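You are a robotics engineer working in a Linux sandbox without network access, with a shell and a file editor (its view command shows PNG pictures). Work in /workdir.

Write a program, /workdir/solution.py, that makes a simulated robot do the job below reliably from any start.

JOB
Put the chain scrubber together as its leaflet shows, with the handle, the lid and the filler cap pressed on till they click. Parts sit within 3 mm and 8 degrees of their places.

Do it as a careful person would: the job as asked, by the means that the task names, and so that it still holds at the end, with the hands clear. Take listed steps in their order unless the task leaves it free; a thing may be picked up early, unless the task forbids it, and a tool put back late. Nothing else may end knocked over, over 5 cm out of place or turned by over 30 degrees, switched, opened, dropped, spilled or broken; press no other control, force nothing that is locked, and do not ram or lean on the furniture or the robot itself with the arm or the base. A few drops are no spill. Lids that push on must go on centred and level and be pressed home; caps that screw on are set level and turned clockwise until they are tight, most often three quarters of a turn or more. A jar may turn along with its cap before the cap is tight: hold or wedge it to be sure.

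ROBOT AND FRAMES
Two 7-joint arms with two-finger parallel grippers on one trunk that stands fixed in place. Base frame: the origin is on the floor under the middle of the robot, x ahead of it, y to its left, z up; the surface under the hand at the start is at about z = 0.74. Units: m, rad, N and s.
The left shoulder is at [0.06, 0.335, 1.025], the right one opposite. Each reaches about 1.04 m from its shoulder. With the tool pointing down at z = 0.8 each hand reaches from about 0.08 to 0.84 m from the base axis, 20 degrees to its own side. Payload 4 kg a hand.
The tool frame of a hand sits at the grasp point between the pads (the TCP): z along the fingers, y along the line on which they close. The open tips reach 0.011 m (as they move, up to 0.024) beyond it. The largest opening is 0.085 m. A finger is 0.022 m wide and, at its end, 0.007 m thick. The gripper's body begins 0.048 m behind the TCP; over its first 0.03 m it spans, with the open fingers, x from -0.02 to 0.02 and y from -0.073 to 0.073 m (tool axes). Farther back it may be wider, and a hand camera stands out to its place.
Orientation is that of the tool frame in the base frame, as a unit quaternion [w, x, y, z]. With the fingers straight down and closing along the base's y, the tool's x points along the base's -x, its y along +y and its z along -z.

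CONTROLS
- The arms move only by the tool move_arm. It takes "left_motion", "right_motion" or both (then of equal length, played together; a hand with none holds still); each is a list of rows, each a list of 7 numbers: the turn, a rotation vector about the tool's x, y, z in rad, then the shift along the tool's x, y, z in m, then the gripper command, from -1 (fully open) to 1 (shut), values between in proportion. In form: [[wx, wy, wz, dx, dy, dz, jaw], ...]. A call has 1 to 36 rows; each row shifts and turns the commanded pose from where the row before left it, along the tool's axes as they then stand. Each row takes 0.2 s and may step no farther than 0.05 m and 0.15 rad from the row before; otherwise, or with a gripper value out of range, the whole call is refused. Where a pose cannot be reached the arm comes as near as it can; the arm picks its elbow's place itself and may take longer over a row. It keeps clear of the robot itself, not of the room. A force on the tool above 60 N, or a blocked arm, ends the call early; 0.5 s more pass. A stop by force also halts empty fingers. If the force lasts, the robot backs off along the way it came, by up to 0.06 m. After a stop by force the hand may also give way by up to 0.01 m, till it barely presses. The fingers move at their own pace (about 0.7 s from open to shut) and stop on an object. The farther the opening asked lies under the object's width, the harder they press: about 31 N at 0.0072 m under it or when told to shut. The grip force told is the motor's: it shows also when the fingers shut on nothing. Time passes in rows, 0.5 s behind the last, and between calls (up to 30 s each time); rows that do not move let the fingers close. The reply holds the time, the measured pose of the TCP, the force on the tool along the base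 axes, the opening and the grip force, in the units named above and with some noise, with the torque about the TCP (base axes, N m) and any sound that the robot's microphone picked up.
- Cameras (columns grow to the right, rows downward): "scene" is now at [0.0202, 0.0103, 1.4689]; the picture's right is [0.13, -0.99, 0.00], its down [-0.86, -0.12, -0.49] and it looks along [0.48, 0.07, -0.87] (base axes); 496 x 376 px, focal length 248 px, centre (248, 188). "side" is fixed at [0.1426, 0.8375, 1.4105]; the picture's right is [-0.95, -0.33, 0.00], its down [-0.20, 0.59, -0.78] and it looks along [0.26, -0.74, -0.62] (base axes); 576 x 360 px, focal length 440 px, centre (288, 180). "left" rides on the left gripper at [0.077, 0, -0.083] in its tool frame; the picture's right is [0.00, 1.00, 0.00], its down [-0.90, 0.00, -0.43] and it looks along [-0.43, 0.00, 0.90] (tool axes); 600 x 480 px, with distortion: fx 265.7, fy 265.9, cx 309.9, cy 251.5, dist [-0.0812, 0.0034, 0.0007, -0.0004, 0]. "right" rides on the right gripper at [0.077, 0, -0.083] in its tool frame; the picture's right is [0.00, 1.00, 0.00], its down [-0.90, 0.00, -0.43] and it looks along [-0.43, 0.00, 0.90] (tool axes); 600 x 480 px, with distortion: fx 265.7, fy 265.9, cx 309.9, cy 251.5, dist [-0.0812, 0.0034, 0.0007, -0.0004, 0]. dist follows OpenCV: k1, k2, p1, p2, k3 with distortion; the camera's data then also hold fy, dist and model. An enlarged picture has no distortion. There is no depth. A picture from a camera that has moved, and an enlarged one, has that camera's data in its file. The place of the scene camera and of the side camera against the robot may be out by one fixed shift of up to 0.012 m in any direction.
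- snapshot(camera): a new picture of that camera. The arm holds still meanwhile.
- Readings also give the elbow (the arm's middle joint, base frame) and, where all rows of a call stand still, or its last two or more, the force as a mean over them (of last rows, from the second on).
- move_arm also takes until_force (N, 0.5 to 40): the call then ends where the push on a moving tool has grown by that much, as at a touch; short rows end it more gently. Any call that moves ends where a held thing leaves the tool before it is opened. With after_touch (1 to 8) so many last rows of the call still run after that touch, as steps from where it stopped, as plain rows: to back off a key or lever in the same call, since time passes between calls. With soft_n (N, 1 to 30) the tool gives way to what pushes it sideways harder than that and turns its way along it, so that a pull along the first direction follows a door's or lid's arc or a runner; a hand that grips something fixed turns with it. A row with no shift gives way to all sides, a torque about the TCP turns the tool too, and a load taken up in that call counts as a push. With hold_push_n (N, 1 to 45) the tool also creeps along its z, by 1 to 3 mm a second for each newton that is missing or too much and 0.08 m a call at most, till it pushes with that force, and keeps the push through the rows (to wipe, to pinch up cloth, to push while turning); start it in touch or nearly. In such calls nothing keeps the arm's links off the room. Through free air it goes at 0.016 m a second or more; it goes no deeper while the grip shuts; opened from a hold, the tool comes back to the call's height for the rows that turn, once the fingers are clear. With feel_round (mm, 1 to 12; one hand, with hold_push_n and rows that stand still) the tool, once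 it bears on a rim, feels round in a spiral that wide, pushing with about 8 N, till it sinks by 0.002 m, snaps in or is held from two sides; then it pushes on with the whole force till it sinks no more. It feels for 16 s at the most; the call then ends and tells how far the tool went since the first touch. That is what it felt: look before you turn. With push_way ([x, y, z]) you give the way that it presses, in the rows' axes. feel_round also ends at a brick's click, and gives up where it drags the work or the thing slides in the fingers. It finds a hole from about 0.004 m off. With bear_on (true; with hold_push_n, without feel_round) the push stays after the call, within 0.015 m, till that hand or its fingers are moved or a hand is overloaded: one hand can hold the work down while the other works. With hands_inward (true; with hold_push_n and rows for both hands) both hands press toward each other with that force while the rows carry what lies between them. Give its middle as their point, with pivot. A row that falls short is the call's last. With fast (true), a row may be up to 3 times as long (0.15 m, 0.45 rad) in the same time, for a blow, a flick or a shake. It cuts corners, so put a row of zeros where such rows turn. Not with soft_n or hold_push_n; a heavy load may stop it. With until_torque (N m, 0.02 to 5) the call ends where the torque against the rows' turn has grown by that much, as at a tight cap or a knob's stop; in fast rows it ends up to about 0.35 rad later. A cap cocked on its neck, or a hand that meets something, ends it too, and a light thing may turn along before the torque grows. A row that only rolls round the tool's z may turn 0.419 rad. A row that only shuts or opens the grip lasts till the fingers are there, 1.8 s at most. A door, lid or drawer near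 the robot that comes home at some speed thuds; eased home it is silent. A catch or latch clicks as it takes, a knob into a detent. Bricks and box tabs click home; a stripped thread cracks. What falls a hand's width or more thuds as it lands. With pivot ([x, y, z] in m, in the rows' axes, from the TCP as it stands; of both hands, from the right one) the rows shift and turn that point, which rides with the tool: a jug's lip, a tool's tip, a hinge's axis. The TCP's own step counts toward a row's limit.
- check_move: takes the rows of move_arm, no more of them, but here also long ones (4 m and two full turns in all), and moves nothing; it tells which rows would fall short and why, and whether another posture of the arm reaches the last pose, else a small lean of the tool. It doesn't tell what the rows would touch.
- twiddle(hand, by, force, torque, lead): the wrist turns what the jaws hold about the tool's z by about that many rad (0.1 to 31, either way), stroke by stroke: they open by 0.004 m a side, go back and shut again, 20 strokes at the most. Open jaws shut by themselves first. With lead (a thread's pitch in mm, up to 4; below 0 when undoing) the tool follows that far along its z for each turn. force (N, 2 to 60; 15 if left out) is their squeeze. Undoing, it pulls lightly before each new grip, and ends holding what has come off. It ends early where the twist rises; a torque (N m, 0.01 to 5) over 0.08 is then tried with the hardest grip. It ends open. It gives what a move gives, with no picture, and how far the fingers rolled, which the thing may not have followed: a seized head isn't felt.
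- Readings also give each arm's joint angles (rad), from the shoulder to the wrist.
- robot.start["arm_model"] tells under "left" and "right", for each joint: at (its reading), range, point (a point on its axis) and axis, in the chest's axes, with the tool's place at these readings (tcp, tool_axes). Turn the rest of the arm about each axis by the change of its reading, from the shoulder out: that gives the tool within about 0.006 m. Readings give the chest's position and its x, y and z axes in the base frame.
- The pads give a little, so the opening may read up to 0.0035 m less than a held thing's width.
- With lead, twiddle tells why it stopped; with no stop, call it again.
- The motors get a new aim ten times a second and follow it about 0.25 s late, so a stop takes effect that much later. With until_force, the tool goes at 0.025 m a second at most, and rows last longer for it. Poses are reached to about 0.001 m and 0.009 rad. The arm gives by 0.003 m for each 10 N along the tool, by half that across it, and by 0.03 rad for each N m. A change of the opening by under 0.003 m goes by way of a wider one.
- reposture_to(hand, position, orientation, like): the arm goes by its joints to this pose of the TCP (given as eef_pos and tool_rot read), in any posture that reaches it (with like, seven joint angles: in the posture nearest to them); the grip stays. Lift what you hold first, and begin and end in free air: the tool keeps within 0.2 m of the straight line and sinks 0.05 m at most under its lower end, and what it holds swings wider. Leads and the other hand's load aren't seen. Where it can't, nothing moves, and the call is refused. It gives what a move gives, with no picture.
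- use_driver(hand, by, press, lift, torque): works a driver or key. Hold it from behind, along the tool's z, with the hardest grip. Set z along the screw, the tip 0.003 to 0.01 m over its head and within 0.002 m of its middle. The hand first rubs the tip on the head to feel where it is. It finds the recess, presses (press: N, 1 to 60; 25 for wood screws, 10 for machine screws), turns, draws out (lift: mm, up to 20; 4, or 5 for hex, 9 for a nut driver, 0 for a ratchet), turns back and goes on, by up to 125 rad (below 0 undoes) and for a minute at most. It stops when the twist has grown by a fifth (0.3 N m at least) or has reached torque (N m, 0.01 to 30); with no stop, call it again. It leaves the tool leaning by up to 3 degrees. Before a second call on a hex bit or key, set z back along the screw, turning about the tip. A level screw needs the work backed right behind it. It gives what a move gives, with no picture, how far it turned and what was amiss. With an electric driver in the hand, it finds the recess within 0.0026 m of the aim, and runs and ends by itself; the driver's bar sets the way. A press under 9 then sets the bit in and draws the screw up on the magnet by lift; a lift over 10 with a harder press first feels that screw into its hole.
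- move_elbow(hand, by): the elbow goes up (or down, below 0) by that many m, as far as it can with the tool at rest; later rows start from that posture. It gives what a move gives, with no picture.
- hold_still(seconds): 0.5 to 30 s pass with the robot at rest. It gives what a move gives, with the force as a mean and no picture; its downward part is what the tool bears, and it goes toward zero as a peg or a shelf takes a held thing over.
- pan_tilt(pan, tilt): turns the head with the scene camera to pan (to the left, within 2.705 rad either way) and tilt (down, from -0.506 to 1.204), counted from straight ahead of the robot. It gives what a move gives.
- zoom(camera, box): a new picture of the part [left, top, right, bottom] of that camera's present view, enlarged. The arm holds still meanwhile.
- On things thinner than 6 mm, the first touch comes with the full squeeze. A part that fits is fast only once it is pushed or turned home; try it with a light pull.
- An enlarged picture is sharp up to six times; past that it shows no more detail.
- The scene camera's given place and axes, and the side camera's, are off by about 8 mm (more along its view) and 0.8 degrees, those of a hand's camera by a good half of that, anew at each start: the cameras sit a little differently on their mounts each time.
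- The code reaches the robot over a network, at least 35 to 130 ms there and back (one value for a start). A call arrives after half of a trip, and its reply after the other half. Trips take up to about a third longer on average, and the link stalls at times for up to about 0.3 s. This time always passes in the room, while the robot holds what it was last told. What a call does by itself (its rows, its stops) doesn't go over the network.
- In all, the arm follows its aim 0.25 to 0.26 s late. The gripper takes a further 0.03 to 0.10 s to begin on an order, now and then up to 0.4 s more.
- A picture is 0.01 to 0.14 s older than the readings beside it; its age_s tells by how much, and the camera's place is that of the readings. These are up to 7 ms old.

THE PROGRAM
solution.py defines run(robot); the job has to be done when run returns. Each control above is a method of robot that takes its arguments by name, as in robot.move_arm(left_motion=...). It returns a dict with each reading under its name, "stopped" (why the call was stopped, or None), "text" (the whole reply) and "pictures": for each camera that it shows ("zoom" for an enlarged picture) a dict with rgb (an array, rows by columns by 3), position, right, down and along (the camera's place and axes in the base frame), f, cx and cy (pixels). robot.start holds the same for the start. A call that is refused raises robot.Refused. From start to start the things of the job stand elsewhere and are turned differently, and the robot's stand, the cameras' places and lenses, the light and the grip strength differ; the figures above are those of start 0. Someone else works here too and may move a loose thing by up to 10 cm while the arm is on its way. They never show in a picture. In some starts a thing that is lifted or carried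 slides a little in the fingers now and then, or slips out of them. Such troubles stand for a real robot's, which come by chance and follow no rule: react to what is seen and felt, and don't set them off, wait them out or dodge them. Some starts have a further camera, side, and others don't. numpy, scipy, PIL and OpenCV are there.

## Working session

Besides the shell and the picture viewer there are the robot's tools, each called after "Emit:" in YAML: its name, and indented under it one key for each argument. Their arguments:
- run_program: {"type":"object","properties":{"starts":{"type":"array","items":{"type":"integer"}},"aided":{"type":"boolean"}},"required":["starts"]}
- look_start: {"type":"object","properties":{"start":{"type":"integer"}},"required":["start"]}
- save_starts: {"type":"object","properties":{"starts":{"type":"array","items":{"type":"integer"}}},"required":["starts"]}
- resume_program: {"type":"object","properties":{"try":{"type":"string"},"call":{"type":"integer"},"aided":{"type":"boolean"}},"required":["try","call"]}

Start 0 reads:
time_s: 0.0
left_eef_pos: [0.5186, 0.5031, 0.995]
left_tool_rot: [0.0, 0.0, 1.0, 0.0]
left_ft_force: [0.0, 0.0, -0.2]
left_wrist_torque: [0.01, 0.0, 0.02]
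left_finger_gap: 0.0853
left_gripper_force: 0.0
left_joint angles: [0.091, 0.536, 0.749, 1.428, -0.367, 1.321, -2.464]
left_elbow: [0.2774, 0.3175, 1.3844]
right_eef_pos: [0.3762, -0.0098, 1.0402]
right_tool_rot: [0.0, 0.0, 1.0, 0.0]
right_ft_force: [-0.7, -0.3, 0.4]
right_wrist_torque: [0.0, 0.01, 0.0]
right_finger_gap: 0.0854
right_gripper_force: 0.1
right_joint angles: [0.754, 0.349, -0.049, 1.449, 0.017, 1.344, 2.337]
right_elbow: [0.1694, -0.2365, 1.4198]
chest position: [0.0001, 0.0, 1.0249]
chest axes: [[1.0, 0.0004, 0.0], [-0.0004, 1.0, 0.0], [0.0, 0.0, 1.0]]
head pan, tilt: [0.134, 1.059]
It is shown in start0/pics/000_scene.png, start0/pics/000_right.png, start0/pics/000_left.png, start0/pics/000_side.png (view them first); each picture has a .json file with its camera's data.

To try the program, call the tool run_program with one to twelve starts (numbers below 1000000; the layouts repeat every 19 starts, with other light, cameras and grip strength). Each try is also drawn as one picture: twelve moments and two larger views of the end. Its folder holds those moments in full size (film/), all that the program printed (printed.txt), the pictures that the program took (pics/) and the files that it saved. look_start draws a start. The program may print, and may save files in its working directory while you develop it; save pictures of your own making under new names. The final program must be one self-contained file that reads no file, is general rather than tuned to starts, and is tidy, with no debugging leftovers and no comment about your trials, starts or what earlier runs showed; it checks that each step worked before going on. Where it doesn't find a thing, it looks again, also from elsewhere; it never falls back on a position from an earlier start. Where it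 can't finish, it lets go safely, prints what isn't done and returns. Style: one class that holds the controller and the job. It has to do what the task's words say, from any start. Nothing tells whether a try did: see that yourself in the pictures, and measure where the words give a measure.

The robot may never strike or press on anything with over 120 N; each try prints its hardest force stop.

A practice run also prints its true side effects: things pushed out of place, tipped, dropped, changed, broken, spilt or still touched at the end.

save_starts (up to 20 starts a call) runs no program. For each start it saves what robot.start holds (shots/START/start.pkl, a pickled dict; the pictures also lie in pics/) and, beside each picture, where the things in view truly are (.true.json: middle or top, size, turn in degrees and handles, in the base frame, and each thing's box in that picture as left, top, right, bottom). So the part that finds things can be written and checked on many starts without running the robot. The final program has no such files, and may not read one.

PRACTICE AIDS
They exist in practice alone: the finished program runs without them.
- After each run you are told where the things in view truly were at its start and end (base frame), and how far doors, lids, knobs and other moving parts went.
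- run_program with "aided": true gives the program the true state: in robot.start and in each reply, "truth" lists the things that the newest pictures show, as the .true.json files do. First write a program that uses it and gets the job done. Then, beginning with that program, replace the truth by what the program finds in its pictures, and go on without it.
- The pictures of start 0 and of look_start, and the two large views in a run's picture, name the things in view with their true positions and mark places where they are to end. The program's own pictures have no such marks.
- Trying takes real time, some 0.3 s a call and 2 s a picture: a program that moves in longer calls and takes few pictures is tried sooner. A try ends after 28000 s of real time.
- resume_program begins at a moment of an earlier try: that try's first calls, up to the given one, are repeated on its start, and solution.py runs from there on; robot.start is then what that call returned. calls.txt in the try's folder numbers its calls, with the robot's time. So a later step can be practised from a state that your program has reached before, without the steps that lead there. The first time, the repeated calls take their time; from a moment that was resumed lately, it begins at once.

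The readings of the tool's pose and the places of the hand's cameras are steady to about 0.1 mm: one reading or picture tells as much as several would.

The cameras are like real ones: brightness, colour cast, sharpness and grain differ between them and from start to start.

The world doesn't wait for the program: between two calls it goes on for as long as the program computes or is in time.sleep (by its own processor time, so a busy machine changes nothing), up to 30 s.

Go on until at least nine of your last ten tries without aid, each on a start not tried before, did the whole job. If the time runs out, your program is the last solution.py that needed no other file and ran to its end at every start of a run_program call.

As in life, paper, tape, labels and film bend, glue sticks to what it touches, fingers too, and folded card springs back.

```bash
cd /workdir; ls -laR . | head -50; for f in start0/pics/*.json; do echo $f; cat $f; echo; done; nproc; free -g; python3 -V
```

```text
.:
total 16
drwxr-xr-x  4 agent agent 4096 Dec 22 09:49 .
drwxr-xr-x 22 root  root  4096 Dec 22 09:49 ..
drwxr-xr-x  2 agent agent 4096 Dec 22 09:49 pics
drwxr-xr-x  3 agent agent 4096 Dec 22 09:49 start0

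./pics:
total 8
drwxr-xr-x 2 agent agent 4096 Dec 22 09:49 .
drwxr-xr-x 4 agent agent 4096 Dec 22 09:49 ..

./start0:
total 12
drwxr-xr-x 3 agent agent 4096 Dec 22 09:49 .
drwxr-xr-x 4 agent agent 4096 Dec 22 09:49 ..
drwxr-xr-x 2 agent agent 4096 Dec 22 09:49 pics

./start0/pics:
total 1344
drwxr-xr-x 2 agent agent   4096 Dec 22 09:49 .
drwxr-xr-x 3 agent agent   4096 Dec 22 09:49 ..
-rw-r--r-- 1 agent agent    274 Jan  1  1970 000_left.json
-rw-r--r-- 1 agent agent 364608 Jan  1  1970 000_left.png
-rw-r--r-- 1 agent agent    275 Jan  1  1970 000_right.json
-rw-r--r-- 1 agent agent 380699 Jan  1  1970 000_right.png
-rw-r--r-- 1 agent agent    198 Jan  1  1970 000_scene.json
-rw-r--r-- 1 agent agent 268889 Jan  1  1970 000_scene.png
-rw-r--r-- 1 agent agent    199 Jan  1  1970 000_side.json
-rw-r--r-- 1 agent agent 328858 Jan  1  1970 000_side.png
start0/pics/000_left.json
{"position": [0.4421, 0.5035, 1.0782], "right": [-0.0009, 1.0, 0.0013], "down": [0.9025, 0.0003, 0.4309], "along": [0.4309, 0.0016, -0.9025], "f": 265.7, "cx": 309.9, "cy": 251.5, "fy": 265.9, "dist": [-0.0812, 0.0034, 0.0007, -0.0004, 0], "model": "radial", "age_s": 0.025}
start0/pics/000_right.json
{"position": [0.2989, -0.0103, 1.1233], "right": [-0.0012, 1.0, 0.0012], "down": [0.9023, 0.0005, 0.4309], "along": [0.4309, 0.0017, -0.9023], "f": 265.7, "cx": 309.9, "cy": 251.5, "fy": 265.9, "dist": [-0.0812, 0.0034, 0.0007, -0.0004, 0], "model": "radial", "age_s": 0.022}
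start0/pics/000_scene.json
{"position": [0.0202, 0.0103, 1.4689], "right": [0.1344, -0.9909, 0.0], "down": [-0.8642, -0.1172, -0.4893], "along": [0.4848, 0.0657, -0.8721], "f": 248.0, "cx": 248.0, "cy": 188.0, "age_s": 0.028}
start0/pics/000_side.json
{"position": [0.1426, 0.8375, 1.4105], "right": [-0.9451, -0.3269, 0.0], "down": [-0.2035, 0.5885, -0.7825], "along": [0.2558, -0.7395, -0.6227], "f": 440.3, "cx": 288.0, "cy": 180.0, "age_s": 0.026}
2
               total        used        free      shared  buff/cache   available
Mem:               3           0           3           0           0           3
Swap:              0           0           0
Python 3.13.15
```

View /workdir/start0/pics/000_scene.png

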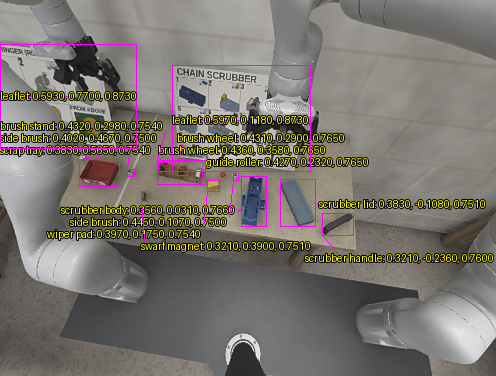

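View /workdir/start0/pics/000_right.png

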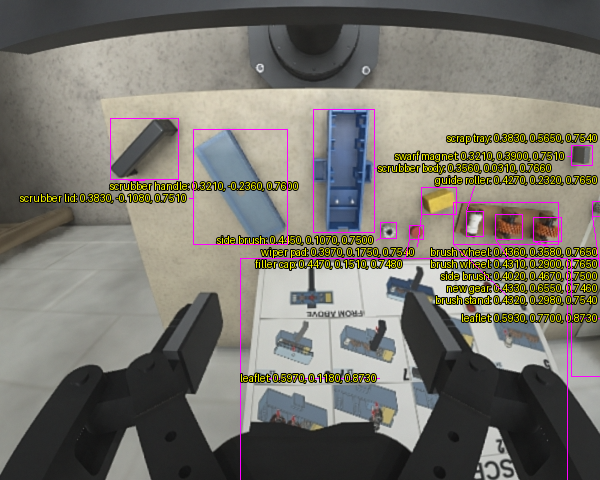

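View /workdir/start0/pics/000_left.png

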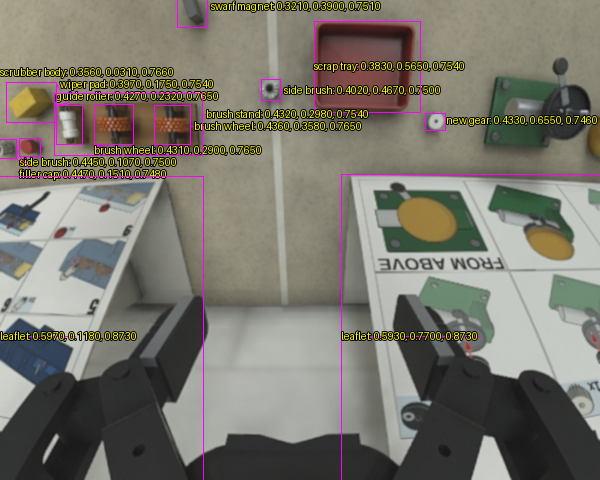

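View /workdir/start0/pics/000_side.png

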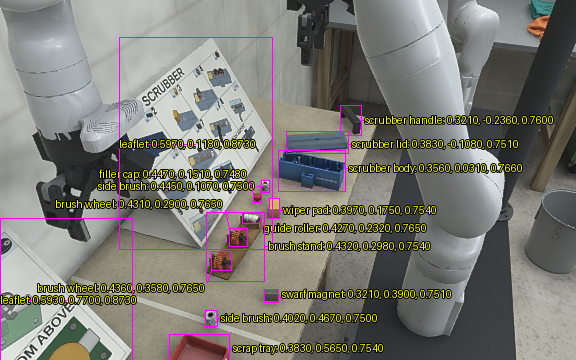

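Emit:
save_starts:
  starts: [0,1,2,3,4,5,6,7,8,9,10,11,12,13,14,15,16,17,18]

```text
shots/0: start.pkl, pics/000_scene.true.json, pics/000_right.true.json, pics/000_left.true.json, pics/000_side.true.json
shots/1: start.pkl, pics/000_scene.true.json, pics/000_right.true.json, pics/000_left.true.json, pics/000_side.true.json
shots/2: start.pkl, pics/000_scene.true.json, pics/000_right.true.json, pics/000_left.true.json, pics/000_side.true.json
shots/3: start.pkl, pics/000_scene.true.json, pics/000_right.true.json, pics/000_left.true.json, pics/000_side.true.json
shots/4: start.pkl, pics/000_scene.true.json, pics/000_right.true.json, pics/000_left.true.json, pics/000_side.true.json
shots/5: start.pkl, pics/000_scene.true.json, pics/000_right.true.json, pics/000_left.true.json, pics/000_side.true.json
shots/6: start.pkl, pics/000_scene.true.json, pics/000_right.true.json, pics/000_left.true.json, pics/000_side.true.json
shots/7: start.pkl, pics/000_scene.true.json, pics/000_right.true.json, pics/000_left.true.json, pics/000_side.true.json
shots/8: start.pkl, pics/000_scene.true.json, pics/000_right.true.json, pics/000_left.true.json, pics/000_side.true.json
shots/9: start.pkl, pics/000_scene.true.json, pics/000_right.true.json, pics/000_left.true.json, pics/000_side.true.json
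shots/10: start.pkl, pics/000_scene.true.json, pics/000_right.true.json, pics/000_left.true.json, pics/000_side.true.json
shots/11: start.pkl, pics/000_scene.true.json, pics/000_right.true.json, pics/000_left.true.json, pics/000_side.true.json
shots/12: start.pkl, pics/000_scene.true.json, pics/000_right.true.json, pics/000_left.true.json, pics/000_side.true.json
shots/13: start.pkl, pics/000_scene.true.json, pics/000_right.true.json, pics/000_left.true.json, pics/000_side.true.json
shots/14: start.pkl, pics/000_scene.true.json, pics/000_right.true.json, pics/000_left.true.json, pics/000_side.true.json
shots/15: start.pkl, pics/000_scene.true.json, pics/000_right.true.json, pics/000_left.true.json, pics/000_side.true.json
shots/16: start.pkl, pics/000_scene.true.json, pics/000_right.true.json, pics/000_left.true.json, pics/000_side.true.json
shots/17: start.pkl, pics/000_scene.true.json, pics/000_right.true.json, pics/000_left.true.json, pics/000_side.true.json
shots/18: start.pkl, pics/000_scene.true.json, pics/000_right.true.json, pics/000_left.true.json, pics/000_side.true.json
```

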